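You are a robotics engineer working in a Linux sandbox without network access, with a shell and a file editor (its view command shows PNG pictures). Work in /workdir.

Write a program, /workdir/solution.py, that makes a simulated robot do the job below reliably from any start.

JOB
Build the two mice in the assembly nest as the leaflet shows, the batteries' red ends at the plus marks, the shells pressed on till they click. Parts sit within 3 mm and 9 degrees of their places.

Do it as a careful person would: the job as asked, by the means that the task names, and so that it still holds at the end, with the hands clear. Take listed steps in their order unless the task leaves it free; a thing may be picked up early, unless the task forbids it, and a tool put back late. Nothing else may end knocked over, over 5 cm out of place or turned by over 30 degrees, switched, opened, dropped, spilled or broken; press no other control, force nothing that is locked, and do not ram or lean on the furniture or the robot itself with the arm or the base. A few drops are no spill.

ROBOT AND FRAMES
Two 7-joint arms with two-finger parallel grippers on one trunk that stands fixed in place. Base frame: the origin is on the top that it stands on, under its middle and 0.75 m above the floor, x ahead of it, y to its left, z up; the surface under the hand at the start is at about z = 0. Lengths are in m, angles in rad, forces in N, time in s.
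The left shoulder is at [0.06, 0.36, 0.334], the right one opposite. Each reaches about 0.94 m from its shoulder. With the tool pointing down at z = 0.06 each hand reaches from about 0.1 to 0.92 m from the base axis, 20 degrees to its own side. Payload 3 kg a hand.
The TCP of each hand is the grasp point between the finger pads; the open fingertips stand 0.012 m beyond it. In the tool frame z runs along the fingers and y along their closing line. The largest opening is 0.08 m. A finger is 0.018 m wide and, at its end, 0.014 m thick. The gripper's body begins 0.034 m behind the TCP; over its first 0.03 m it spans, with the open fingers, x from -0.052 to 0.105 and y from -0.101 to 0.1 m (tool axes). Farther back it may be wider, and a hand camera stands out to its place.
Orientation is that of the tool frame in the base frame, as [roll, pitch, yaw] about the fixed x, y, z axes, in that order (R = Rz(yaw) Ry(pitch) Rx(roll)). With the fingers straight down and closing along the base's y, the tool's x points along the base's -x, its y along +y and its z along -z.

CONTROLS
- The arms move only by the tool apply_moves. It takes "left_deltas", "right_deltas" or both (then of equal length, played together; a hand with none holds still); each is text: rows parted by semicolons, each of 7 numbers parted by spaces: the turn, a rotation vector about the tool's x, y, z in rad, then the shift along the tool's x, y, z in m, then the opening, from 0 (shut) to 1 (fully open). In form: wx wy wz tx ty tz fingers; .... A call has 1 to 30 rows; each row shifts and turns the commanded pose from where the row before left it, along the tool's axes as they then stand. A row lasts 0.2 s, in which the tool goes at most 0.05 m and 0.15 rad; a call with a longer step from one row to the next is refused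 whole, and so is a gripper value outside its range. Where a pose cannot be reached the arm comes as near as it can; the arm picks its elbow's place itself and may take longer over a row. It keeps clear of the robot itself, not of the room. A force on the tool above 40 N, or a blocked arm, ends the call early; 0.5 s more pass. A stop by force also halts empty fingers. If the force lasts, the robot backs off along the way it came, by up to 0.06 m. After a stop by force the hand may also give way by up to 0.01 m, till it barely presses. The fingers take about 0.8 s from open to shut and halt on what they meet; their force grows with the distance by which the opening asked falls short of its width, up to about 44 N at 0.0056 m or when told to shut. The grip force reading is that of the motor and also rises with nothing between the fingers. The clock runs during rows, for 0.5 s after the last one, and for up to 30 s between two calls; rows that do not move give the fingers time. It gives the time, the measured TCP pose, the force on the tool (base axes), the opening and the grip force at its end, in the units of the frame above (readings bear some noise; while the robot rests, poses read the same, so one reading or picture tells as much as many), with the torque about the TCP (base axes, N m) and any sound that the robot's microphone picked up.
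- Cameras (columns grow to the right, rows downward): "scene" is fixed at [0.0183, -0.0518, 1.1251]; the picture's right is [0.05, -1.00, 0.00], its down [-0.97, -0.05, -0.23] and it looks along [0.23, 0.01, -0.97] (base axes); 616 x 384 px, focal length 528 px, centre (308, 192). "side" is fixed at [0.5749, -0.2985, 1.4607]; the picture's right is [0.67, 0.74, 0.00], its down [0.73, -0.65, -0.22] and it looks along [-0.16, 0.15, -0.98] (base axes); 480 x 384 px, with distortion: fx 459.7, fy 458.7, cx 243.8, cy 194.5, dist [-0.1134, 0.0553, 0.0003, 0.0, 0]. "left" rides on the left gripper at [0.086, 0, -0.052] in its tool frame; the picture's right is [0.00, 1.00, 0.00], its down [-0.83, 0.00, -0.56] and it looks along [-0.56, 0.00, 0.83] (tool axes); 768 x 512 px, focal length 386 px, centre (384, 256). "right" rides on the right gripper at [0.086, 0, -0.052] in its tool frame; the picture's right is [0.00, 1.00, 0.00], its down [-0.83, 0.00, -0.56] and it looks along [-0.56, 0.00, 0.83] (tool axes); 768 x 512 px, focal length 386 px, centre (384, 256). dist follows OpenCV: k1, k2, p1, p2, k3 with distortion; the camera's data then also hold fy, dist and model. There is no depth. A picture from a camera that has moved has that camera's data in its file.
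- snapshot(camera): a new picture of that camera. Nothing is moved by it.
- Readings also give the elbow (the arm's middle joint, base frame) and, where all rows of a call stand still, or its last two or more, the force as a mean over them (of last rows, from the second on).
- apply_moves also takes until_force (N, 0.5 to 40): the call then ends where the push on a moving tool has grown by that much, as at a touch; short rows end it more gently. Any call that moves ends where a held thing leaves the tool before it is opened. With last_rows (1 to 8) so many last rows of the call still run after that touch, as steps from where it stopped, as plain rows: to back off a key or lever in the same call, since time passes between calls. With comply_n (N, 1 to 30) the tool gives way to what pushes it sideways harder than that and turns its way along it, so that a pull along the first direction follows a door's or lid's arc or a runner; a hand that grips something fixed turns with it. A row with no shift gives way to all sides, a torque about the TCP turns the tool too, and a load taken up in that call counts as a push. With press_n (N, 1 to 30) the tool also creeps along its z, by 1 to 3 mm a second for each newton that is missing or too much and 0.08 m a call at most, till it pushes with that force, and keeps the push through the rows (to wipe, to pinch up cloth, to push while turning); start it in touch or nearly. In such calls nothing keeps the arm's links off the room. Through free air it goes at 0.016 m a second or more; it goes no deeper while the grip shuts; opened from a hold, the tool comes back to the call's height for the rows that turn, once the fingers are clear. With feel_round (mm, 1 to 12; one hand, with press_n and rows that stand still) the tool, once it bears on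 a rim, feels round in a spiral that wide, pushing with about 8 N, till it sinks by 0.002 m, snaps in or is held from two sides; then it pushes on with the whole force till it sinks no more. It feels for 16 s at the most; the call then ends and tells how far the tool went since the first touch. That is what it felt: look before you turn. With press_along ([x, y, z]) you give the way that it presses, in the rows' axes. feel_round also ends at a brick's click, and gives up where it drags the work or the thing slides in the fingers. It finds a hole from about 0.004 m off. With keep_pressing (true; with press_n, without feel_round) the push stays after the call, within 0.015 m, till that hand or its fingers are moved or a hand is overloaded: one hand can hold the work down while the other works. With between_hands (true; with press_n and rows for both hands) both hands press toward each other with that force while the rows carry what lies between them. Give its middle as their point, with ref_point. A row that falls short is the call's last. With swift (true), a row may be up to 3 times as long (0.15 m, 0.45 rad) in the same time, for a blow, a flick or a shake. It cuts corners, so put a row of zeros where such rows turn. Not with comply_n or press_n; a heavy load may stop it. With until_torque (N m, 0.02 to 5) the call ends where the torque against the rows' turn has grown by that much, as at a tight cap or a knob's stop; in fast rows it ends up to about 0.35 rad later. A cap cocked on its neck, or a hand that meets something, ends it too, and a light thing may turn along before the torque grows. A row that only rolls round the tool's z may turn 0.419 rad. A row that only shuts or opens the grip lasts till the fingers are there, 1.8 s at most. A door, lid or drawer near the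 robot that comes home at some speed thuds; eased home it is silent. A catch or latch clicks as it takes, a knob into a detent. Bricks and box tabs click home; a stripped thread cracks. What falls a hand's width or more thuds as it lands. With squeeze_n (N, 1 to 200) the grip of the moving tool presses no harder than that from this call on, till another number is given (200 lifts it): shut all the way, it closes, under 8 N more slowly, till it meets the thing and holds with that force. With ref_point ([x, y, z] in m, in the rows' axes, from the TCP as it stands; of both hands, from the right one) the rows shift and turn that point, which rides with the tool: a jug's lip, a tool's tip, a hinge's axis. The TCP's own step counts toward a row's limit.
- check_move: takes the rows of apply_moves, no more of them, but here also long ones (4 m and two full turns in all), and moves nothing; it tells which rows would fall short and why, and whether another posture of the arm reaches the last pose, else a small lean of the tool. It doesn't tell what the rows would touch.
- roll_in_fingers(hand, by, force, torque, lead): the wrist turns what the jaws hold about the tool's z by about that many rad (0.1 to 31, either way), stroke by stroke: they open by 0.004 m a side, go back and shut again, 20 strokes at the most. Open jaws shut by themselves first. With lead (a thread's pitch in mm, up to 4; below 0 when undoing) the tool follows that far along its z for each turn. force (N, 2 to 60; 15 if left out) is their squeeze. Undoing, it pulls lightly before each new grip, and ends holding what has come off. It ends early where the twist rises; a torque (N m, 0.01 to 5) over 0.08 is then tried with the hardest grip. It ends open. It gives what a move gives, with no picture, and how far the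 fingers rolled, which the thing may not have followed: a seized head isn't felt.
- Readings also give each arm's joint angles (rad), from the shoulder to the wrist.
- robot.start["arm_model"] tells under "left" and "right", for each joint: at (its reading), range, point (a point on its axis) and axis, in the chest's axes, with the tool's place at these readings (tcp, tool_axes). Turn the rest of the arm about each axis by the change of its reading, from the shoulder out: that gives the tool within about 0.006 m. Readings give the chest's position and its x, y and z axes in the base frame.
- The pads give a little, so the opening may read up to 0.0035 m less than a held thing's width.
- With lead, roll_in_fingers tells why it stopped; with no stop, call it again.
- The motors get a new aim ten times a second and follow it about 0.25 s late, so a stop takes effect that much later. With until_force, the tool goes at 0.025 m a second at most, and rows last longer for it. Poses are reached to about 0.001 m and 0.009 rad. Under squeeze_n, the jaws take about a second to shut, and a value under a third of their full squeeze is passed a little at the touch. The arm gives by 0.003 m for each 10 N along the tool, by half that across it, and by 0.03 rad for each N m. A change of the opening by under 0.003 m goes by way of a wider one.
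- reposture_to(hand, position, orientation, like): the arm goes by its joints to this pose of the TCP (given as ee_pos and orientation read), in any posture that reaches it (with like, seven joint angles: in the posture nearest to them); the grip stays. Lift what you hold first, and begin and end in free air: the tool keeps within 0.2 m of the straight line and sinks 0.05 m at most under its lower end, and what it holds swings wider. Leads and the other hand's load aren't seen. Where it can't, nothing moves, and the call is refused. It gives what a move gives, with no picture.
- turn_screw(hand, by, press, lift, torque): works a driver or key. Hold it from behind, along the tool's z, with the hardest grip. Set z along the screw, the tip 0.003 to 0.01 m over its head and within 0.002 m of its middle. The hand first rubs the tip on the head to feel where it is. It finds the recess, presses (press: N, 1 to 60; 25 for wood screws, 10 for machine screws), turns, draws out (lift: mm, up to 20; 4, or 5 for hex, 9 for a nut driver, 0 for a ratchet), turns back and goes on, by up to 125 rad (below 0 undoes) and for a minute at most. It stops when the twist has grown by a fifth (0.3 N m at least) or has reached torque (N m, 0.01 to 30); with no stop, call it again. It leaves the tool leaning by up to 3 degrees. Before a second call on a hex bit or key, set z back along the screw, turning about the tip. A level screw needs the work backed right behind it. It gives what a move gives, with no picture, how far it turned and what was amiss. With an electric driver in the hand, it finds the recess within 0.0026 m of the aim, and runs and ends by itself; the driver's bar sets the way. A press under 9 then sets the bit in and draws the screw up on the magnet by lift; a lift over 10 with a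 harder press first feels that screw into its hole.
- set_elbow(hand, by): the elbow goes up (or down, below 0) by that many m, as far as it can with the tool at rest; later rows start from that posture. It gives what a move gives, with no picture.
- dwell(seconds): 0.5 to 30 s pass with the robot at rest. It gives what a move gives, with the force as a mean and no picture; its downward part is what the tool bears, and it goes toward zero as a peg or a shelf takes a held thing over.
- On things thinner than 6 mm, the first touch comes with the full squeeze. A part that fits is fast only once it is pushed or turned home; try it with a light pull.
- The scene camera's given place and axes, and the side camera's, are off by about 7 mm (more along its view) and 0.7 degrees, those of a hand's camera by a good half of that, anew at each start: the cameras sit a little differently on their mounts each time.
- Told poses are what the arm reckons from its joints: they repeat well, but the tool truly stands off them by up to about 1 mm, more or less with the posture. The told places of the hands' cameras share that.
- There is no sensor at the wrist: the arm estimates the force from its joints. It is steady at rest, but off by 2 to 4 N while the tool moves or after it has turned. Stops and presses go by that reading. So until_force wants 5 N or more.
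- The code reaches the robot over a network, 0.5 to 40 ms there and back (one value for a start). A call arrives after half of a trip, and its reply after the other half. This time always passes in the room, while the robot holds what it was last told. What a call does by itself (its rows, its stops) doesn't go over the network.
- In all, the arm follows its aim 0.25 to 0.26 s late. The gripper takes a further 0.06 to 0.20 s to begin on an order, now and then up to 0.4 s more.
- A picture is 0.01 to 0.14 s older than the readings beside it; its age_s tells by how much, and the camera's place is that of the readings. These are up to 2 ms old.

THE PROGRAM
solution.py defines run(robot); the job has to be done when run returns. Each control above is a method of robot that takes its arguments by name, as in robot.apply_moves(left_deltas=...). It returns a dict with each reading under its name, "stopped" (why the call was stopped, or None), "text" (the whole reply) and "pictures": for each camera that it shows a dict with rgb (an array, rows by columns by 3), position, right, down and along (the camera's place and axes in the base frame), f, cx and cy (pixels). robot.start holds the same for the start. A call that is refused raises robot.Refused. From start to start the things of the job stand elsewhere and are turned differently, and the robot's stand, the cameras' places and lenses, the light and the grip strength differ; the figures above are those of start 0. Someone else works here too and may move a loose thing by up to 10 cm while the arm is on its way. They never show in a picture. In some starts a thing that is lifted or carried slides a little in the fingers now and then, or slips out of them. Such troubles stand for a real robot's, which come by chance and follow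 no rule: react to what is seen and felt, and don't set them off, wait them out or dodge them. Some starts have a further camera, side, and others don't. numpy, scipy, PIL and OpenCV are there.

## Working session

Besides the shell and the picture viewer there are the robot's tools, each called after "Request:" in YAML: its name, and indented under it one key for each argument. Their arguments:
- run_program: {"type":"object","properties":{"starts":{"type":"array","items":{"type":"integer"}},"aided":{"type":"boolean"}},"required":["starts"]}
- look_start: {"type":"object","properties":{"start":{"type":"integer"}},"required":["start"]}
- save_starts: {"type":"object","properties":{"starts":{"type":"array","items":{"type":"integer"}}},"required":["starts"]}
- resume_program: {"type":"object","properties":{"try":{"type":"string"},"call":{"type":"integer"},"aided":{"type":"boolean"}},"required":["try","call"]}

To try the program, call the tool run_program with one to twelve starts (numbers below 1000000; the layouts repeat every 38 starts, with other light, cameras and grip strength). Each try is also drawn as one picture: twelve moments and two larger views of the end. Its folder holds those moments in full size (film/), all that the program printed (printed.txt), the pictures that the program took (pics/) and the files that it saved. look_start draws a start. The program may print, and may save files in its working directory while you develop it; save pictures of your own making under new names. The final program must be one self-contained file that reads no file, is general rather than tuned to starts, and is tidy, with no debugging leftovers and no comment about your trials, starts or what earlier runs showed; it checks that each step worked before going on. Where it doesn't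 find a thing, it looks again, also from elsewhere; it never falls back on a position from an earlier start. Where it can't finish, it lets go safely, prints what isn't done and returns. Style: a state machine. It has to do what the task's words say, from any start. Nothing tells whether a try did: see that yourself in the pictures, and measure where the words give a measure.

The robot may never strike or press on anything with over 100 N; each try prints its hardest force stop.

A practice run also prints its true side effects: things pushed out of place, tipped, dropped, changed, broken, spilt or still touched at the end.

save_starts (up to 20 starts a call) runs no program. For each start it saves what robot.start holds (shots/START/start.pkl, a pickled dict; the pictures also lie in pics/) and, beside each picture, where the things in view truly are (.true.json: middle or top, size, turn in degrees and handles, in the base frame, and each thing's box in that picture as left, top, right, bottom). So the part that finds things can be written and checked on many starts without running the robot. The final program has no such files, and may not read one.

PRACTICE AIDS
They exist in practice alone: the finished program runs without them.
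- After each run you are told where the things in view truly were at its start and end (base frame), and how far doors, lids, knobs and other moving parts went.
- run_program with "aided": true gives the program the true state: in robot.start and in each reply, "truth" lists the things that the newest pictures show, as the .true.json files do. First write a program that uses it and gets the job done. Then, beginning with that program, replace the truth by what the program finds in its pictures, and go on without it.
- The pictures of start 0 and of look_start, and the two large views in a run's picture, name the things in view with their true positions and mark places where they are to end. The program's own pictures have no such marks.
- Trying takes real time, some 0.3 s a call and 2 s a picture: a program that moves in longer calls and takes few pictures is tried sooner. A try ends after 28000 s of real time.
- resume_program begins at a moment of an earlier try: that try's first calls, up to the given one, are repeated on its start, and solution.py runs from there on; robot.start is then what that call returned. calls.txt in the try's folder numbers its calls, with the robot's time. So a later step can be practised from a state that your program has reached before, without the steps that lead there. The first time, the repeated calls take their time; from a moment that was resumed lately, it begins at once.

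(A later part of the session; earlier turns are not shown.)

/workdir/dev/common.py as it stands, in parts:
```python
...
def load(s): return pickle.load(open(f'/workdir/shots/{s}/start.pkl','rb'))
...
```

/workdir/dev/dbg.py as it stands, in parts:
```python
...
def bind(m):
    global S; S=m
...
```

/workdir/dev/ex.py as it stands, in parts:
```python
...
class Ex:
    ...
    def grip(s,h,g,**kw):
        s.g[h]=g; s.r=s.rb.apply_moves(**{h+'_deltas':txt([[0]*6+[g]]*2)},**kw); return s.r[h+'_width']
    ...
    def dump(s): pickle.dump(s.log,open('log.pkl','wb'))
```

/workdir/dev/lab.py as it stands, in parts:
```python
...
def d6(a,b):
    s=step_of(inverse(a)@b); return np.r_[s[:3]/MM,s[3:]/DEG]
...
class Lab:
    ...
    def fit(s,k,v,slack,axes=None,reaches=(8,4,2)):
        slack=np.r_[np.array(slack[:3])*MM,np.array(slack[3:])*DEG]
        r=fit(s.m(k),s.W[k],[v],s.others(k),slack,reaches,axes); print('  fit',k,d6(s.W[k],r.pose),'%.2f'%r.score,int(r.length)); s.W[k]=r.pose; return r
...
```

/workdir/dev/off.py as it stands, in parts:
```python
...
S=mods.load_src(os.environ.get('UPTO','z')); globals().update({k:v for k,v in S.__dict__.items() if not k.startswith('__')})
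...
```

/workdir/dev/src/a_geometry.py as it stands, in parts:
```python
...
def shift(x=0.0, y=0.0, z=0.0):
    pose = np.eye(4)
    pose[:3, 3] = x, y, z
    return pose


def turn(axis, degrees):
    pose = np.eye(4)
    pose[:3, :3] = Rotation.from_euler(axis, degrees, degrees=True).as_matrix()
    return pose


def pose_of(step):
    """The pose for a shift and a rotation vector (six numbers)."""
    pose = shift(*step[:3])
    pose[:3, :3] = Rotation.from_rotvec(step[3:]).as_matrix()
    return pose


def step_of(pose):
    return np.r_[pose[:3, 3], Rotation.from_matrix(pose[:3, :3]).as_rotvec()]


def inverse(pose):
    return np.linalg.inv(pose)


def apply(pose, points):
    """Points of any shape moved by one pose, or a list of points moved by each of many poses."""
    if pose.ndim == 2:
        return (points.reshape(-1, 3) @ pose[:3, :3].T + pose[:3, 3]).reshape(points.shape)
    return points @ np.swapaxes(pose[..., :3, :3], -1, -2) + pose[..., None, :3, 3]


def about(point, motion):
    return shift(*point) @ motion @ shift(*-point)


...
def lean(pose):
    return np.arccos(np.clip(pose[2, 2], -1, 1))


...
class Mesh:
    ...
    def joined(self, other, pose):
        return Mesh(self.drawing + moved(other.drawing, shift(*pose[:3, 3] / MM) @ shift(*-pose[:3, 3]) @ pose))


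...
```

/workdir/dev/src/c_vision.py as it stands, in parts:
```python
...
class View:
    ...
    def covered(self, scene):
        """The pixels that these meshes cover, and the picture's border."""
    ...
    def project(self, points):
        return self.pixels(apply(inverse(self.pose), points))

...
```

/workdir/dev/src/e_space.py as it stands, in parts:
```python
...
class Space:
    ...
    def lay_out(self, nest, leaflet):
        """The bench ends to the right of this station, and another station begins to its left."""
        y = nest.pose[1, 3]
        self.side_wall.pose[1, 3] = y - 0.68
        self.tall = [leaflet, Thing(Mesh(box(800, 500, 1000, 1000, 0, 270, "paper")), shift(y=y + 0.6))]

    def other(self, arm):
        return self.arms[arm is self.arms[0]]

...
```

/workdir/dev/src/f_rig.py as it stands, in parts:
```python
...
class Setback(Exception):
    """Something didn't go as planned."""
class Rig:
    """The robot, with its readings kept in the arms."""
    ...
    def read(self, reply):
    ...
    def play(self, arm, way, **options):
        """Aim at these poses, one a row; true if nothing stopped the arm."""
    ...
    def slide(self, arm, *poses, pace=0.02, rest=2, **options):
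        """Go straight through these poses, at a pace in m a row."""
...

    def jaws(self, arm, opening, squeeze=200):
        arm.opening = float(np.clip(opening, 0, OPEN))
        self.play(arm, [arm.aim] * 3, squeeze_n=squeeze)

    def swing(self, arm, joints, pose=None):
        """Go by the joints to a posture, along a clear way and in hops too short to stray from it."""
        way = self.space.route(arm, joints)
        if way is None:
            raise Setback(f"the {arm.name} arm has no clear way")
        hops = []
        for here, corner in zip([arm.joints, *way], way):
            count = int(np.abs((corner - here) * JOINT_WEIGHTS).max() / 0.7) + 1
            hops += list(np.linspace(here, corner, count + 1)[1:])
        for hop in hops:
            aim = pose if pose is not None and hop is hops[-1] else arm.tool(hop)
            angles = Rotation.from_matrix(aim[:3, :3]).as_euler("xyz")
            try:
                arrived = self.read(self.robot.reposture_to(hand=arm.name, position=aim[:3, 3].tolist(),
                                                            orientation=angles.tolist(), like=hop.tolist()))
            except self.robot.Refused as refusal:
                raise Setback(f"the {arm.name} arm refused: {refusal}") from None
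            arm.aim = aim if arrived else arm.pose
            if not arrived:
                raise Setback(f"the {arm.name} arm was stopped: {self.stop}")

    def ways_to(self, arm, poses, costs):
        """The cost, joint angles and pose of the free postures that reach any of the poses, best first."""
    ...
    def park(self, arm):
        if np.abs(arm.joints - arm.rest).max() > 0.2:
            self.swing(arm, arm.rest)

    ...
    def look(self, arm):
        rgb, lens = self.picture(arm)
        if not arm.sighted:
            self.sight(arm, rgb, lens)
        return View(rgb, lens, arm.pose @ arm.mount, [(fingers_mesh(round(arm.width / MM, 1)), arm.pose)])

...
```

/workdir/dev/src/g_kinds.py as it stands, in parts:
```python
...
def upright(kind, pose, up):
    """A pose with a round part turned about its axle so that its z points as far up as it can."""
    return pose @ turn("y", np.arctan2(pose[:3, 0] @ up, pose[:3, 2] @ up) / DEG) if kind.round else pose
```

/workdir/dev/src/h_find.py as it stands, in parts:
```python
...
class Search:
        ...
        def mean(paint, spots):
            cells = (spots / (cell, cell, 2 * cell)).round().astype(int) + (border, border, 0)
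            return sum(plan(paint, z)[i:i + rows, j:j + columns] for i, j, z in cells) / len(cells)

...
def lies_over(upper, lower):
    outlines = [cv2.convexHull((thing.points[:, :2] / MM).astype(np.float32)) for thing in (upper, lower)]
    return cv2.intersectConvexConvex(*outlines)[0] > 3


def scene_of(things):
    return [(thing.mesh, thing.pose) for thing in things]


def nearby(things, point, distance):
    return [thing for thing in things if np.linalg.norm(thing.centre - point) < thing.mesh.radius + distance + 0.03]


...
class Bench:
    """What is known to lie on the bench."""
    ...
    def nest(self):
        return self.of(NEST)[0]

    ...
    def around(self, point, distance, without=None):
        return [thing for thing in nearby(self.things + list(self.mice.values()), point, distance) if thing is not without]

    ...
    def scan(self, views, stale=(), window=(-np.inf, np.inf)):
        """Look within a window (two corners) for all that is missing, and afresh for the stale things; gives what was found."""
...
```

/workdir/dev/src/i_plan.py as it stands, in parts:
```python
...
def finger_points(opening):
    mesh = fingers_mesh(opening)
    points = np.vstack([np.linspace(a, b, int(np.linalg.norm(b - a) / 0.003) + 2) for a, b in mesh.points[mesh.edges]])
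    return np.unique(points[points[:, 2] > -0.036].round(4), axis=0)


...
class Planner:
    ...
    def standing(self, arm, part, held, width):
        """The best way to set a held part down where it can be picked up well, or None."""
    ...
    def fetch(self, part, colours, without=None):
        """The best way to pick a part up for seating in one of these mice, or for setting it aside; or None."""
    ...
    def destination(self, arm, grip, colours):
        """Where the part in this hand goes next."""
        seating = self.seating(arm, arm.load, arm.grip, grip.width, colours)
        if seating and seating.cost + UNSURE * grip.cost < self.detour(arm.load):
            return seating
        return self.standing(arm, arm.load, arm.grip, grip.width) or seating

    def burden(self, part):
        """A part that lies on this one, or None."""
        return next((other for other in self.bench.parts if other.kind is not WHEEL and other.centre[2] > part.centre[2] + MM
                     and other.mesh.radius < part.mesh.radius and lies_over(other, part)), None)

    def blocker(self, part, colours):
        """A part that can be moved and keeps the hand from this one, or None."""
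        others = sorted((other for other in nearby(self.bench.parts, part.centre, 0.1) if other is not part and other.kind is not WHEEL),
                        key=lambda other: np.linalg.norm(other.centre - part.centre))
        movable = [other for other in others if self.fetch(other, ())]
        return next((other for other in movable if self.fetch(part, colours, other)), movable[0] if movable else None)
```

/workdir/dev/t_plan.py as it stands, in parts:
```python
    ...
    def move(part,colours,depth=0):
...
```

```bash
cd /workdir/dev; cat > src/j_job.py <<'E'
# ---------------------------------------------------------------- the job

SURVEY_VIEWS = {"left": ((0.36, 0.55, 0), (0.38, 0.3, 0), (0.33, 0.08, 0)),     # the camera's x, y and sideways tilt
                "right": ((0.33, -0.13, 0), (0.38, -0.34, 0), (0.38, -0.39, -28))}
NUDGES = np.array([(0, 0, 0), (0, 0, 0), (1.2, 0, 0), (-1.2, 0, 0)]) * MM     # where to aim, try by try, along the tool's axes
PATIENCE = 14       # setbacks in a row before giving up


class State(Enum):
    SURVEY = auto()     # find the nest, the leaflet and the parts from high up
    CHOOSE = auto()     # decide which part comes next
    SEARCH = auto()     # look elsewhere for a part that is missing
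    EXAMINE = auto()    # look closely at the part and its neighbours
    PLAN = auto()       # choose arm and grip, or something to move out of the way first
    GRASP = auto()
    INSPECT = auto()    # measure how the part lies in the fingers, and decide where it goes
    ALIGN = auto()      # carry it there and line it up
    LOWER = auto()      # lower it by feel, and press a shell till it clicks
    RELEASE = auto()
    CHECK = auto()      # see that it sits in its place
    RECOVER = auto()    # get clear after a setback
    FINISH = auto()
    DONE = auto()


class Job:
    def __init__(self, robot):
        self.rig = Rig(robot)
        self.space = self.rig.space
        self.bench = Bench(self.space)
        self.planner = Planner(self.space, self.bench)
        self.steps = [dict(step) for step in STEPS]     # what is still to be built
        self.arm = self.rig.arms[0]                     # the arm at work
        self.part, self.colours = None, []              # the part in hand, and the mice that may take it (none: set it aside)
        self.pick = self.put = None
        self.last_seen, self.search_views = {}, []
        self.surveys = self.setbacks = self.tries = 0
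        self.clicked = False

    def run(self):
        state = State.SURVEY
        while state is not State.DONE:
            try:
                state = getattr(self, state.name.lower())()
            except (Setback, self.rig.robot.Refused) as trouble:
                print(f"Setback in {state.name}: {trouble}")
                self.setbacks += 1
                state = State.RECOVER if self.setbacks < PATIENCE else State.FINISH

    # ------------------------------------------------------------ looking round

    def survey(self):
        if self.surveys == 4:
            return State.FINISH
        aside = np.array([(0, 0), (-0.05, 0.06), (0.02, 0.11), (-0.03, 0.03)][self.surveys])
        self.surveys += 1
        for arm in self.rig.arms:
            self.rig.move(arm, shift(z=max(0.38 - arm.pose[2, 3], 0)) @ arm.aim, pace=0.04, rest=0)
            self.rig.jaws(arm, OPEN)
        views = []
        for arm in self.rig.arms:
            for *spot, tilt in SURVEY_VIEWS[arm.name]:
                cameras = [shift(*spot + aside, 0.43) @ turn("x", tilt) @ turn("z", yaw) @ turn("x", 180) for yaw in (0, 180)]
                views.append(self.view_from([arm], cameras, 0, park=bool(views)))
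        self.bench.scan(views, list(self.bench.things))
        if not (self.bench.of(NEST) and self.bench.of(LEAFLET)):
            print("The nest or the leaflet isn't found; looking again.")
            return State.SURVEY
        self.space.lay_out(self.bench.nest, *self.bench.of(LEAFLET))
        view = self.look_at(self.bench.nest.centre, 0.24)
        self.refit(self.bench.nest, view, (4, 4, 0.7, 0.2, 0.2, 0.5), (12, 4, 2))
        self.refresh(view, self.bench.nest.centre, 0.15)
        return State.CHOOSE

    def view_from(self, arms, cameras, costs, park=True):
        """A view from the handiest of these camera poses."""
        ways = [(cost + 0.3 * (arm is not self.arm), joints, pose, arm) for arm in arms
                for cost, joints, pose in self.rig.ways_to(arm, np.array(cameras) @ inverse(arm.mount), costs)[:1]]
        if not ways:
            raise Setback("no arm can look there")
        _, joints, pose, arm = min(ways, key=lambda way: way[0] + self.planner.spoilt[way[3]])
        self.use(arm, park)
        self.planner.spoilt[arm] += 1
        self.rig.swing(arm, joints, pose)
        self.planner.spoilt[arm] -= 1
        return self.rig.look(arm)

    def look_at(self, point, distance):
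        options = list(itertools.product((1, 1.25, 1.6), range(0, 360, 30), (0, -17, -34, -46, 17)))
        cameras = [shift(*point[:2]) @ turn("z", yaw) @ turn("x", tilt) @ shift(z=distance * further) @ turn("x", 180)
                   for further, yaw, tilt in options]
        return self.view_from(self.rig.arms, cameras, [4 * (further - 1) + abs(tilt) / 40 for further, _, tilt in options])

    def use(self, arm, park=True):
        if park:
            self.rig.park(self.space.other(arm))
        self.arm = arm

    def refit(self, thing, view, slack, reaches, also=()):
        others = scene_of(self.bench.around(thing.centre, thing.mesh.radius, thing) + list(also))
        thing.pose, thing.score = fit(thing.mesh, thing.pose, [view], others, slack, reaches)

    def refresh(self, view, point, reach, stale=()):
        """Find afresh the loose things that a view shows round a point, and any that are missing."""
        hidden = view.covered(view.fingers)
        stale = list(stale)
        for thing in self.bench.parts + self.bench.of(HOLDER):
            column, row = np.clip(view.project(thing.points), 0, np.array(hidden.shape[::-1]) - 1).astype(int).T
            if hidden[row, column].mean() < 0.1 and np.linalg.norm(thing.centre - point) < reach:
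                stale.append(thing)
        self.last_seen.update({thing.kind: thing.centre for thing in stale})
        return self.bench.scan([view], set(stale), (point[:2] - reach, point[:2] + reach))

    def search(self):
        if not self.search_views:
            return State.FINISH
        point, distance = self.search_views.pop(0)
        self.refresh(self.look_at(point, distance), point, 0.85 * distance)
        return State.CHOOSE

    def begin_search(self, kind):
        """First look where a part was last seen, then over the whole bench, then again from nearer."""
        middle = self.bench.nest.centre * (1, 1, 0)
        start = self.last_seen.get(kind, middle)
        self.search_views = [(start, 0.2), (start, 0.3)]
        for distance, rows, columns in ((0.32, (0.18, 0.47), 4), (0.22, (0.12, 0.3, 0.5), 6)):
            points = [np.array([x, middle[1] + y, 0]) for x in rows for y in np.linspace(-0.42, 0.42, columns)]
            self.search_views += [(point, distance) for point in sorted(points, key=lambda point: np.linalg.norm(point - start))]

    # ------------------------------------------------------------ deciding

    def choose(self):
        if not self.steps:
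            return State.FINISH
        step = self.steps[0]
        self.rig.jaws(self.arm, OPEN)
        in_nest = [part for part in self.bench.parts if part.kind not in (WHEEL, *step.values()) and lies_over(part, self.bench.nest)]
        choices = [(part, []) for part in in_nest] or [(part, [colour for colour in step if step[colour] is part.kind])
                                                       for part in self.bench.of(*step.values())]
        if not choices:
            if self.search_views == []:
                self.begin_search(next(iter(step.values())))
                self.setbacks += PATIENCE // 3
            return State.SEARCH if self.setbacks < PATIENCE else State.FINISH
        picks = [self.planner.fetch(*choice) for choice in choices]
        costs = [pick.cost + 0.5 * (pick.arm is not self.arm) if pick else np.inf for pick in picks]
        best = int(np.argmin(costs))
        self.part, self.colours = choices[best]
        self.arm = picks[best].arm if picks[best] else self.arm
        return State.EXAMINE

    def examine(self):
        kind, point = self.part.kind, self.part.centre
        view = self.look_at(point, 0.19)
        for mouse in nearby(self.bench.mice.values(), point, 0):
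            self.refit(mouse, view, (2, 2, 0.7, 0.3, 0.3, 1.5), (8, 4, 2))
        found = [thing for thing in self.refresh(view, point, 0.14, [self.part]) if thing.kind is kind]
        if not found:
            print(f"The {kind.name} isn't where it was.")
            self.planner.spoilt[kind, "missed"] += 1
            return State.CHOOSE
        self.part = min(found, key=lambda thing: np.linalg.norm(thing.centre - point))
        return State.CHOOSE if self.accept(self.colours) else State.PLAN

    def plan(self):
        obstacle = self.planner.burden(self.part)
        self.pick = None if obstacle else self.planner.fetch(self.part, self.colours)
        if self.pick:
            return State.GRASP
        obstacle = obstacle or self.planner.blocker(self.part, self.colours)
        if not obstacle:
            raise Setback(f"there is no way to grip the {self.part.kind.name}")
        self.part, self.colours = obstacle, []
        self.setbacks += 0.5
        return State.EXAMINE

    # ------------------------------------------------------------ picking up

    def grasp(self):
        part, pick, arm, rig = self.part, self.pick, self.pick.arm, self.rig
        self.use(arm)
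        self.planner.spoilt[arm, pick.grip] += 2
        self.planner.spoilt[arm] += 0.5
        rig.jaws(arm, OPEN)
        rig.swing(arm, pick.joints, pick.raised)
        rig.move(arm, shift(z=min(0.045, pick.rise)) @ pick.pose, until_force=10)
        before, aslant = part.pose, 3 if lean(part.pose) > 3 * DEG else 0.4
        self.refit(part, rig.look(arm), (2, 2, 1 + aslant / 3, aslant, aslant, 3), (12, 4, 2))
        part.pose = upright(part.kind, part.pose, UP)
        if part.score < 0.3 or gap(before, part.pose)[0] > 0.006:
            part.pose = before
            self.planner.spoilt[arm, pick.grip] -= 1.5
            raise Setback(f"the {part.kind.name} doesn't show where it lay")
        pose = part.pose @ pick.grip.tool
        pose[2, 3] += max(0.8 * MM - apply(pose, finger_points(round(pick.grip.span / MM)))[:, 2].min(), 0)
        arm.opening = min(pick.grip.span + pick.gap, OPEN)
        rig.move(arm, shift(z=0.028) @ pose, rest=4, until_force=10)
        rig.slide(arm, pose, pace=0.004, until_force=7)
        if arm.pose[2, 3] > pose[2, 3] + 0.002:
            raise Setback(f"the fingers met something {(arm.pose[2, 3] - pose[2, 3]) / MM:.0f} mm above the {part.kind.name}")
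        rig.jaws(arm, 0, part.kind.squeeze)
        if not pick.grip.width - 0.004 < arm.width < pick.grip.span + 0.002:
            width = arm.width
            rig.jaws(arm, pick.grip.span + pick.gap)
            raise Setback(f"the fingers shut to {width / MM:.1f} mm on the {part.kind.name}")
        square = arm.width < (pick.grip.width + pick.grip.span) / 2
        nominal = pick.grip.held if square else inverse(pick.grip.tool)
        arm.grip = pose_of(step_of(inverse(arm.pose) @ part.pose @ pick.grip.tool) * (1, 0, 1, 0, 1, 0)) @ nominal
        arm.load, self.tries = part, 0
        self.bench.things.remove(part)
        self.planner.spoilt[arm, pick.grip] -= 1.5
        self.planner.spoilt[arm] -= 0.5
        rig.move(arm, shift(z=pick.rise) @ pose)
        return State.INSPECT

    def measure_grip(self, view):
        """Fit the held part; gives how far it has shifted in the fingers."""
        arm, part = self.arm, self.part
        if arm.width < 0.002:
            raise Setback(f"the {part.kind.name} has left the fingers")
        home = part.pose = arm.pose @ arm.grip
        others, axes = scene_of(self.bench.around(part.centre, 0.15)), arm.pose[:3, :3]
        pose, score = fit(part.mesh, home, [view], others, (1, 0.4, 0.5, 1, 1.5, 1.2), (4, 2, 2), axes)
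        for slip, swing in ((0, 0), (0.004, 0), (0, 12), (0, -12)):
            seed = arm.pose @ about(0.6 * TIP * UP, turn("y", swing)) @ shift(z=slip) @ arm.grip
            wide = fit(part.mesh, seed, [view], others, (3, 0.5, 3, 2, 8, 3), (14, 4, 2), axes, home)
            pose, score = wide if wide[1] > score + 0.06 else (pose, score)
        part.pose, part.score = pose, score
        arm.grip = upright(part.kind, inverse(arm.pose) @ pose, -UP)
        return np.linalg.norm(part.points - apply(home, part.mesh.points), axis=1).max() if not part.kind.round \
            else np.linalg.norm(part.centre - apply(home, part.mesh.centre))

    def inspect(self):
        self.measure_grip(self.rig.look(self.arm))
        doubtful = self.part.score < 0.3 or self.tries >= len(NUDGES)
        self.put = self.planner.destination(self.arm, self.pick.grip, [] if doubtful else self.colours)
        if not self.put:
            raise Setback(f"there is no way to put the {self.part.kind.name} down")
        return State.ALIGN

    # ------------------------------------------------------------ putting down

    def goal(self):
        """The tool's pose that brings the held part to its place."""
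        return (self.put.host.pose @ self.put.place if self.put.host else self.put.place) @ inverse(self.arm.grip)

    def align(self):
        arm, put, rig = self.arm, self.put, self.rig
        self.planner.spoilt[arm, put.colour] += 1
        rig.swing(arm, put.joints, put.raised)
        self.planner.spoilt[arm, put.colour] -= 1
        rig.move(arm, shift(z=self.part.kind.hover) @ self.goal(), until_force=10)
        view = rig.look(arm)
        if self.measure_grip(view) > 0.003:
            raise Setback(f"the {self.part.kind.name} has shifted in the fingers")
        if put.host:
            self.refit(put.host, view, (1.5, 1.5, 0.6, 0.3, 0.3, 1), (8, 4, 2), [self.part])
        return State.LOWER

    def lower(self):
        arm, put, kind, rig = self.arm, self.put, self.part.kind, self.rig
        goal, drop = self.goal(), kind.drop if put.colour else 0
        aim = goal @ shift(*NUDGES[self.tries % len(NUDGES)])
        self.tries += 1
        rig.sounds.clear()
        if rig.slide(arm, shift(z=kind.hover) @ aim, shift(z=0.01 + drop / 2) @ aim, pace=0.005, until_force=8):
            aim = shift(*0.7 * (arm.aim - arm.pose)[:2, 3]) @ aim
            rig.slide(arm, shift(z=0.01 + drop / 2) @ aim, shift(z=drop - 0.003) @ aim, pace=0.001, rest=0, until_force=6)
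        clicks = kind.clicks and put.colour

        def height():
            return arm.pose[2, 3] - goal[2, 3] - drop

        if height() > 0.0015 and not clicks:
            rig.slide(arm, shift(z=-height() - 0.004) @ arm.pose, pace=0.001, rest=0, until_force=9)
        for force in (20, 30) if clicks else ():
            if height() < 0.0045 and not self.heard_click():
                rig.slide(arm, shift(z=-0.018) @ arm.pose, pace=0.001, rest=0, until_force=force)
        if arm.width < 0.002:
            raise Setback(f"the {kind.name} has left the fingers")
        self.clicked = clicks and self.heard_click()
        if clicks and not self.clicked:
            raise Setback(f"the {kind.name} didn't click and stands {height() / MM:.1f} mm high")
        if height() > (0.002 if put.host else 0.004) and self.tries < 2 * len(NUDGES):
            raise Setback(f"the {kind.name} stopped {height() / MM:.1f} mm short")
        return State.RELEASE

    def heard_click(self):
        return any(word in str(self.rig.sounds) for word in ("snap", "click"))

    def let_go(self, gap):
        arm = self.arm
        self.part.pose = arm.pose @ arm.grip
        self.bench.things.append(self.part)
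        arm.load = None
        self.rig.jaws(arm, arm.width + gap)

    def release(self):
        arm, put, part = self.arm, self.put, self.part
        self.let_go(put.gap)
        part.pose = put.host.pose @ put.place if put.host else put.place
        self.rig.move(arm, shift(z=0.01) @ arm.aim, pace=0.004, rest=0)
        if put.colour:
            return State.CHECK
        self.planner.spoilt[part.kind] += 3
        self.setbacks += 0.5
        self.lift()
        return State.CHOOSE

    def check(self):
        arm, put, part = self.arm, self.put, self.part
        self.rig.move(arm, shift(z=0.025) @ arm.aim)
        self.rig.jaws(arm, OPEN)
        view = self.rig.look(arm)
        self.refit(put.host, view, (1.5, 1.5, 0.6, 0.3, 0.3, 1), (8, 4, 2))
        part.pose = put.host.pose @ put.place
        if not self.clicked:
            self.refit(part, view, (2, 2, 1.5, 2, 2, 3), (10, 4, 2))
        if not ((self.clicked or part.score > 0.3) and self.accept([put.colour])):
            self.bench.upset.add(part.kind)
            raise Setback(f"the {part.kind.name} doesn't seem to sit in its place")
        self.lift()
        return State.CHOOSE

    def accept(self, colours):
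        """Count the part as built in, if it sits in its place in one of these mice."""
        part, bench, middle = self.part, self.bench, shift(*self.part.mesh.centre)
        for colour, twin in itertools.product(colours, part.kind.twins):
            host = bench.mice.get(colour, bench.nest)
            distance, angle = gap(host.pose @ part.kind.seat @ twin @ middle, upright(part.kind, part.pose, UP) @ middle)
            if distance < 0.0025 and angle < 6 * DEG and (self.clicked or not part.kind.clicks):
                bench.things.remove(part)
                bench.used[part.kind] += 1
                if host is bench.nest:
                    bench.mice[colour] = part
                else:
                    host.mesh = host.mesh.joined(part.mesh, part.kind.seat)
                del self.steps[0][colour]
                self.steps = [step for step in self.steps if step]
                self.planner.spoilt.clear()
                self.setbacks, self.search_views, self.clicked = 0, [], False
                print(f"The {colour} mouse has its {part.kind.name}.")
                return True
        return False

    # ------------------------------------------------------------ setbacks and the end

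    def lift(self):
        """Rise straight up till the fingers and their load are above all that lies on the bench."""
        arm = self.arm
        lowest = min(arm.pose[2, 3] - TIP, apply(arm.pose @ arm.grip, arm.load.mesh.points)[:, 2].min() if arm.load else np.inf)
        if lowest < CARRY - 0.003:
            self.rig.move(arm, shift(z=CARRY - lowest + arm.pose[2, 3] - arm.aim[2, 3]) @ arm.aim)

    def recover(self):
        arm = self.arm
        if arm.load and arm.width < 0.002:
            self.bench.upset.add(arm.load.kind)
            self.last_seen[arm.load.kind] = arm.pose[:3, 3] * (1, 1, 0)
            self.search_views, arm.load = [], None
            arm.opening = arm.width
        self.lift()
        if arm.load:
            return State.INSPECT
        return State.CHOOSE if self.bench.of(NEST) and self.bench.of(LEAFLET) else State.SURVEY

    def finish(self):
        arm = self.arm
        try:
            if arm.load:
                self.lift()
                self.put = self.planner.standing(arm, arm.load, arm.grip, arm.width)
                if self.put:
                    self.rig.swing(arm, self.put.joints, self.put.raised)
        except (Setback, self.rig.robot.Refused) as trouble:
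            print(f"Setback while putting the {self.part.kind.name} away: {trouble}")
        try:
            if arm.load:
                self.rig.slide(arm, shift(z=TIP - arm.pose[2, 3]) @ arm.pose, pace=0.004, until_force=6)
                self.let_go(0.008)
            self.lift()
            self.rig.park(arm)
            self.rig.park(self.space.other(arm))
        except (Setback, self.rig.robot.Refused) as trouble:
            print(f"Setback while withdrawing: {trouble}")
        undone = [f"the {colour} mouse's {kind.name}" for step in self.steps for colour, kind in step.items()]
        print("Not built in: " + ", ".join(undone) if undone else "Both mice are built.")
        return State.DONE


def run(robot):
    Job(robot).run()
E
python - <<'E'
p='src/f_rig.py'; s=open(p).read()
s=s.replace('''    def jaws(self, arm, opening, squeeze=200):
        arm.opening = float(np.clip(opening, 0, OPEN))
        self.play(arm, [arm.aim] * 3, squeeze_n=squeeze)
''','''    def move(self, arm, pose, **options):
        """A straight move that nothing should stop."""
        if not self.slide(arm, pose, **options):
            raise Setback(f"the {arm.name} arm was stopped: {self.stop}")

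    def jaws(self, arm, opening, squeeze=200):
        arm.opening = float(np.clip(opening, 0, OPEN))
        if abs(arm.width - arm.opening) > 0.001:
            self.play(arm, [arm.aim] * 3, squeeze_n=squeeze)
''')
s=s.replace('''            try:
                arrived = self.read(self.robot.reposture_to(hand=arm.name, position=aim[:3, 3].tolist(),
                                                            orientation=angles.tolist(), like=hop.tolist()))
            except self.robot.Refused as refusal:
                raise Setback(f"the {arm.name} arm refused: {refusal}") from None
            arm.aim = aim if arrived else arm.pose
            if not arrived:
                raise Setback(f"the {arm.name} arm was stopped: {self.stop}")
''','''            arrived = self.read(self.robot.reposture_to(hand=arm.name, position=aim[:3, 3].tolist(),
                                                        orientation=angles.tolist(), like=hop.tolist()))
            arm.aim = aim if arrived else arm.pose
            if not arrived:
                raise Setback(f"the {arm.name} arm was stopped: {self.stop}")
            if arm.load and arm.width < 0.002:
                raise Setback(f"the {arm.load.kind.name} has left the fingers")
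''')
open(p,'w').write(s)
E
cat > build.py <<'E'
"""python build.py [dev] : writes /workdir/solution.py (plain), or the logging wrapper round dev/built.py"""
import glob,sys
HEAD='''"""Builds two mice in the assembly nest, as the leaflet shows.

Both hand cameras find the parts by fitting drawn models to their pictures. A state machine (Job) then takes the
leaflet's steps in order: it looks at a part, grips it, measures it in the fingers, lines it up, lowers it by feel
and checks that it sits. Parts that lie in the way or awkwardly are first set down on a free spot.
"""
'''
src=HEAD+'\n\n\n'.join(open(f).read().strip('\n') for f in sorted(glob.glob('/workdir/dev/src/*.py')))+'\n'
open('/workdir/dev/built.py','w').write(src)
open('/workdir/solution.py','w').write("import sys; sys.path.insert(0,'/workdir/dev')\nfrom trace_run import run\n" if sys.argv[1:] else src)
E
cat > trace_run.py <<'E'
"""logging wrapper: trace.txt, rec.pkl (calls+replies), fits.pkl (what was fitted in which picture)"""
import built as S, dbg, pickle, time, os, sys, numpy as np, traceback, builtins, cv2
dbg.bind(S); d6=dbg.d6
np.set_printoptions(suppress=True,linewidth=200,precision=1)
class Rec:
    def __init__(s,robot,log): s.r=robot; s.start=robot.start; s.Refused=robot.Refused; s.calls=[]; s.log=log; s.pics=0; s.truth=None; s.wait=0
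    def __getattr__(s,k):
        f=getattr(s.r,k)
        def g(**kw):
            t=time.time()
            try: r=f(**kw)
            except s.Refused as e: s.calls.append((k,kw,str(e))); s.log('   REFUSED',k,kw,e); raise
            s.wait+=time.time()-t; q=dict(r)
            if k=='snapshot':
                s.pics+=1; s.truth=r.get('truth'); q['pictures']={c:{**p,'rgb':cv2.imencode('.png',p['rgb'])[1]} for c,p in r['pictures'].items()}
            s.calls.append((k,kw,q))
            if r.get('stopped') and 'force on the tool changed' not in r['stopped'] or r.get('heard'): s.log('   call',len(s.calls),k,r.get('stopped'),r.get('heard'))
            return r
        return g
def run(robot,out='.',quiet=True):
    f=open(out+'/trace.txt','w'); T0=time.time(); fits=[]; cur=['']; setbacks=[]
    def log(*a): builtins.print(*a,file=f,flush=True)
    def pr(*a):
        log('>>',*a)
        if not str(a[0]).startswith('The white mouse has') and not str(a[0]).startswith('The blue mouse has'): setbacks.append('[%d] %s'%(len(rec.calls),str(a[0])[:110]))
    S.print=pr; rec=Rec(robot,log); job=S.Job(rec); J=S.Job
    def tr(t):
        c=[u for u in rec.truth or [] if u['name']==dbg.TN.get(t.kind.name) and 'centre' in u]
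        if not c: return ''
        u=min(c,key=lambda u:np.linalg.norm(u['centre']-t.centre)); return 'truth-est %s tilt %s/%.0f'%((u['centre']-t.centre)*1e3,u['tilt'],np.degrees(S.lean(t.pose)))
    def keep(tag,t,view,others=()): fits.append((rec.pics,cur[0]+' '+tag,t.kind.name,t.mesh if t in job.bench.mice.values() else None,t.pose.copy(),view.pose,job.arm.pose,job.arm.width,[(o.kind.name,o.pose.copy()) for o in others]))
    def refit(thing,view,slack,reaches,also=()):
        p=thing.pose; J.refit(job,thing,view,slack,reaches,also); log('   refit',thing.kind.name,d6(p,thing.pose),'%.2f'%thing.score,'pic',rec.pics,tr(thing)); keep('refit',thing,view,also)
    def measure(view):
        g=job.arm.grip; r=J.measure_grip(job,view); s=S.step_of(job.arm.grip@S.inverse(g)); c=job.part.mesh.centre
        log('   grip',(S.apply(job.arm.grip,c)-S.apply(g,c))*1e3,np.degrees(s[3:]),'moved %.1f score %.2f w %.1f'%(r*1e3,job.part.score,job.arm.width*1e3),'pic',rec.pics,tr(job.part)); keep('held',job.part,view); return r
    def refresh(view,point,reach,stale=()):
        r=J.refresh(job,view,point,reach,stale); log('   found','; '.join('%s %.2f'%(t.kind.name,t.score) for t in r),'pic',rec.pics)
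        for t in r: keep('found',t,view)
        return r
    job.refit,job.measure_grip,job.refresh=refit,measure,refresh
    def wrap(name):
        def g():
            cur[0]=name; log(name.upper(),'call',len(rec.calls),'t %.0f'%(time.time()-T0),job.part.kind.name if job.part and name not in('choose','search') else '')
            try: return getattr(J,name)(job)
            finally:
                if name=='plan' and job.pick: log('   pick',job.pick.arm.name,'grip %d cost %.1f total %.1f gap %.0f'%(job.part.kind.grips.index(job.pick.grip),job.pick.grip.cost,job.pick.cost,job.pick.gap*1e3),job.part.centre*1e3,job.colours,job.pick.joints,tr(job.part))
                if name=='inspect' and job.put: log('   put',job.put.colour,'cost %.1f'%job.put.cost,job.put.pose[:3,3]*1e3,job.put.joints)
                if name=='lower': log('   lowered',d6(job.goal(),job.arm.pose),'F',job.arm.force,job.rig.sounds)
                if name=='survey': log('   things','; '.join('%s %.2f'%(t.kind.name,t.score) for t in job.bench.things))
        return g
    for st in S.State:
        if st.name!='DONE': setattr(job,st.name.lower(),wrap(st.name.lower()))
    try: job.run()
    except Exception: log(traceback.format_exc()); setbacks.append(traceback.format_exc()[-500:])
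    finally:
        if out=='.': pickle.dump((robot.start,rec.calls),open('rec.pkl','wb'))
        pickle.dump(fits,open(out+'/fits.pkl','wb'))
        builtins.print('\n'.join(setbacks[:9]+setbacks[9:][-2:]),'| real %.0fs wait %.0fs'%(time.time()-T0,rec.wait))
E
python build.py dev; python -c "import built"
```

```text
(no output)
```

Request:
run_program:
  starts: [0]
  aided: true

```text
start 0: the program ran to its end; ended at 652 s after 380 calls; force stops 0; side effects: none; picture: runs/019_start0/film.png
truly, at the start (base frame, m): white mouse base middle [0.372, 0.159, 0.008], turned -90.0 degrees; circuit board middle [0.494, 0.323, 0.009], turned 12.0 degrees; scroll wheel middle [0.185, 0.135, 0.026], turned -83.0 degrees; red-tipped battery middle [0.59, 0.208, 0.005], turned 135.0 degrees; small receiver middle [0.257, 0.092, 0.009], turned 69.0 degrees; blue mouse base middle [0.151, -0.046, 0.008], turned 172.0 degrees; circuit board middle [0.352, -0.063, 0.017], turned 95.0 degrees; scroll wheel middle [0.202, -0.278, 0.026], turned -93.0 degrees; red-tipped battery middle [0.457, -0.506, 0.005], turned -18.0 degrees; small receiver middle [0.235, -0.154, 0.009], turned -171.0 degrees; white button shell middle [0.334, 0.269, 0.015], turned 136.0 degrees; white battery cover middle [0.372, 0.398, 0.015], turned -150.0 degrees; blue button shell middle [0.365, -0.253, 0.015], turned -14.0 degrees; blue battery cover middle [0.214, -0.473, 0.015], turned 1.0 degrees; leaflet middle [0.613, -0.057, 0.133], turned -92.0 degrees; guide bridge middle [0.465, 0.54, 0.006], turned -87.0 degrees
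truly, at the end (base frame, m): white mouse base middle [0.365, -0.005, 0.028], turned -90.0 degrees; circuit board middle [0.385, -0.116, 0.039], turned -90.0 degrees; scroll wheel middle [0.393, -0.004, 0.045], turned -89.0 degrees; red-tipped battery middle [0.59, 0.208, 0.005], turned 135.0 degrees; small receiver middle [0.257, 0.092, 0.009], turned 69.0 degrees; blue mouse base middle [0.365, -0.116, 0.028], turned -90.0 degrees; circuit board middle [0.385, -0.005, 0.039], turned -89.0 degrees; scroll wheel middle [0.393, -0.116, 0.045], turned -91.0 degrees; red-tipped battery middle [0.198, -0.057, 0.005], turned -45.0 degrees; small receiver middle [0.235, -0.154, 0.009], turned -171.0 degrees; white button shell middle [0.334, 0.269, 0.015], turned 136.0 degrees; white battery cover middle [0.372, 0.398, 0.015], turned -150.0 degrees; blue button shell middle [0.365, -0.253, 0.015], turned -14.0 degrees; blue battery cover middle [0.214, -0.473, 0.015], turned 1.0 degrees
[42] Setback in ALIGN: the circuit board has shifted in the fingers
[66] Setback in GRASP: the white base doesn't show where it lay
[114] Setback in ALIGN: the blue base has shifted in the fingers
[225] Setback in GRASP: it found no way there; nothing moved
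[260] Setback in GRASP: it found no way there; nothing moved
[266] Setback in GRASP: it found no way there; nothing moved
[363] Setback in INSPECT: there is no way to put the battery down
[364] Setback in INSPECT: there is no way to put the battery down
[365] Setback in INSPECT: there is no way to put the battery down
[375] Setback in INSPECT: there is no way to put the battery down
[380] Not built in: the white mouse's battery, the blue mouse's battery, the white mouse's receiver, the blue mouse' | real 852s wait 756s
```

```bash
cd /workdir; ls -la runs/019_start0 | head -30; wc -l dev/src/*
```

```text
total 35940
drwxr-xr-x  4 agent agent     4096 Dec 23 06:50 .
drwxr-xr-x 54 agent agent     4096 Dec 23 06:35 ..
-rw-r--r--  1 agent agent     8806 Jan  1  1970 calls.txt
drwxr-xr-x  2 agent agent     4096 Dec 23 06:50 film
-rw-r--r--  1 agent agent  1480574 Jan  1  1970 film.png
-rw-r--r--  1 agent agent   731711 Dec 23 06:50 fits.pkl
drwxr-xr-x  2 agent agent     4096 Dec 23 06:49 pics
-rw-r--r--  1 agent agent      783 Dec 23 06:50 printed.txt
-rw-r--r--  1 agent agent 34524066 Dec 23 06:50 rec.pkl
-rw-r--r--  1 agent agent       72 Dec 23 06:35 solution.py
-rw-r--r--  1 agent agent    18928 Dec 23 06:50 trace.txt
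  191 dev/src/a_geometry.py
  135 dev/src/b_models.py
  225 dev/src/c_vision.py
  119 dev/src/d_arm.py
   90 dev/src/e_space.py
  136 dev/src/f_rig.py
  143 dev/src/g_kinds.py
  228 dev/src/h_find.py
  176 dev/src/i_plan.py
  392 dev/src/j_job.py
 1835 total
```

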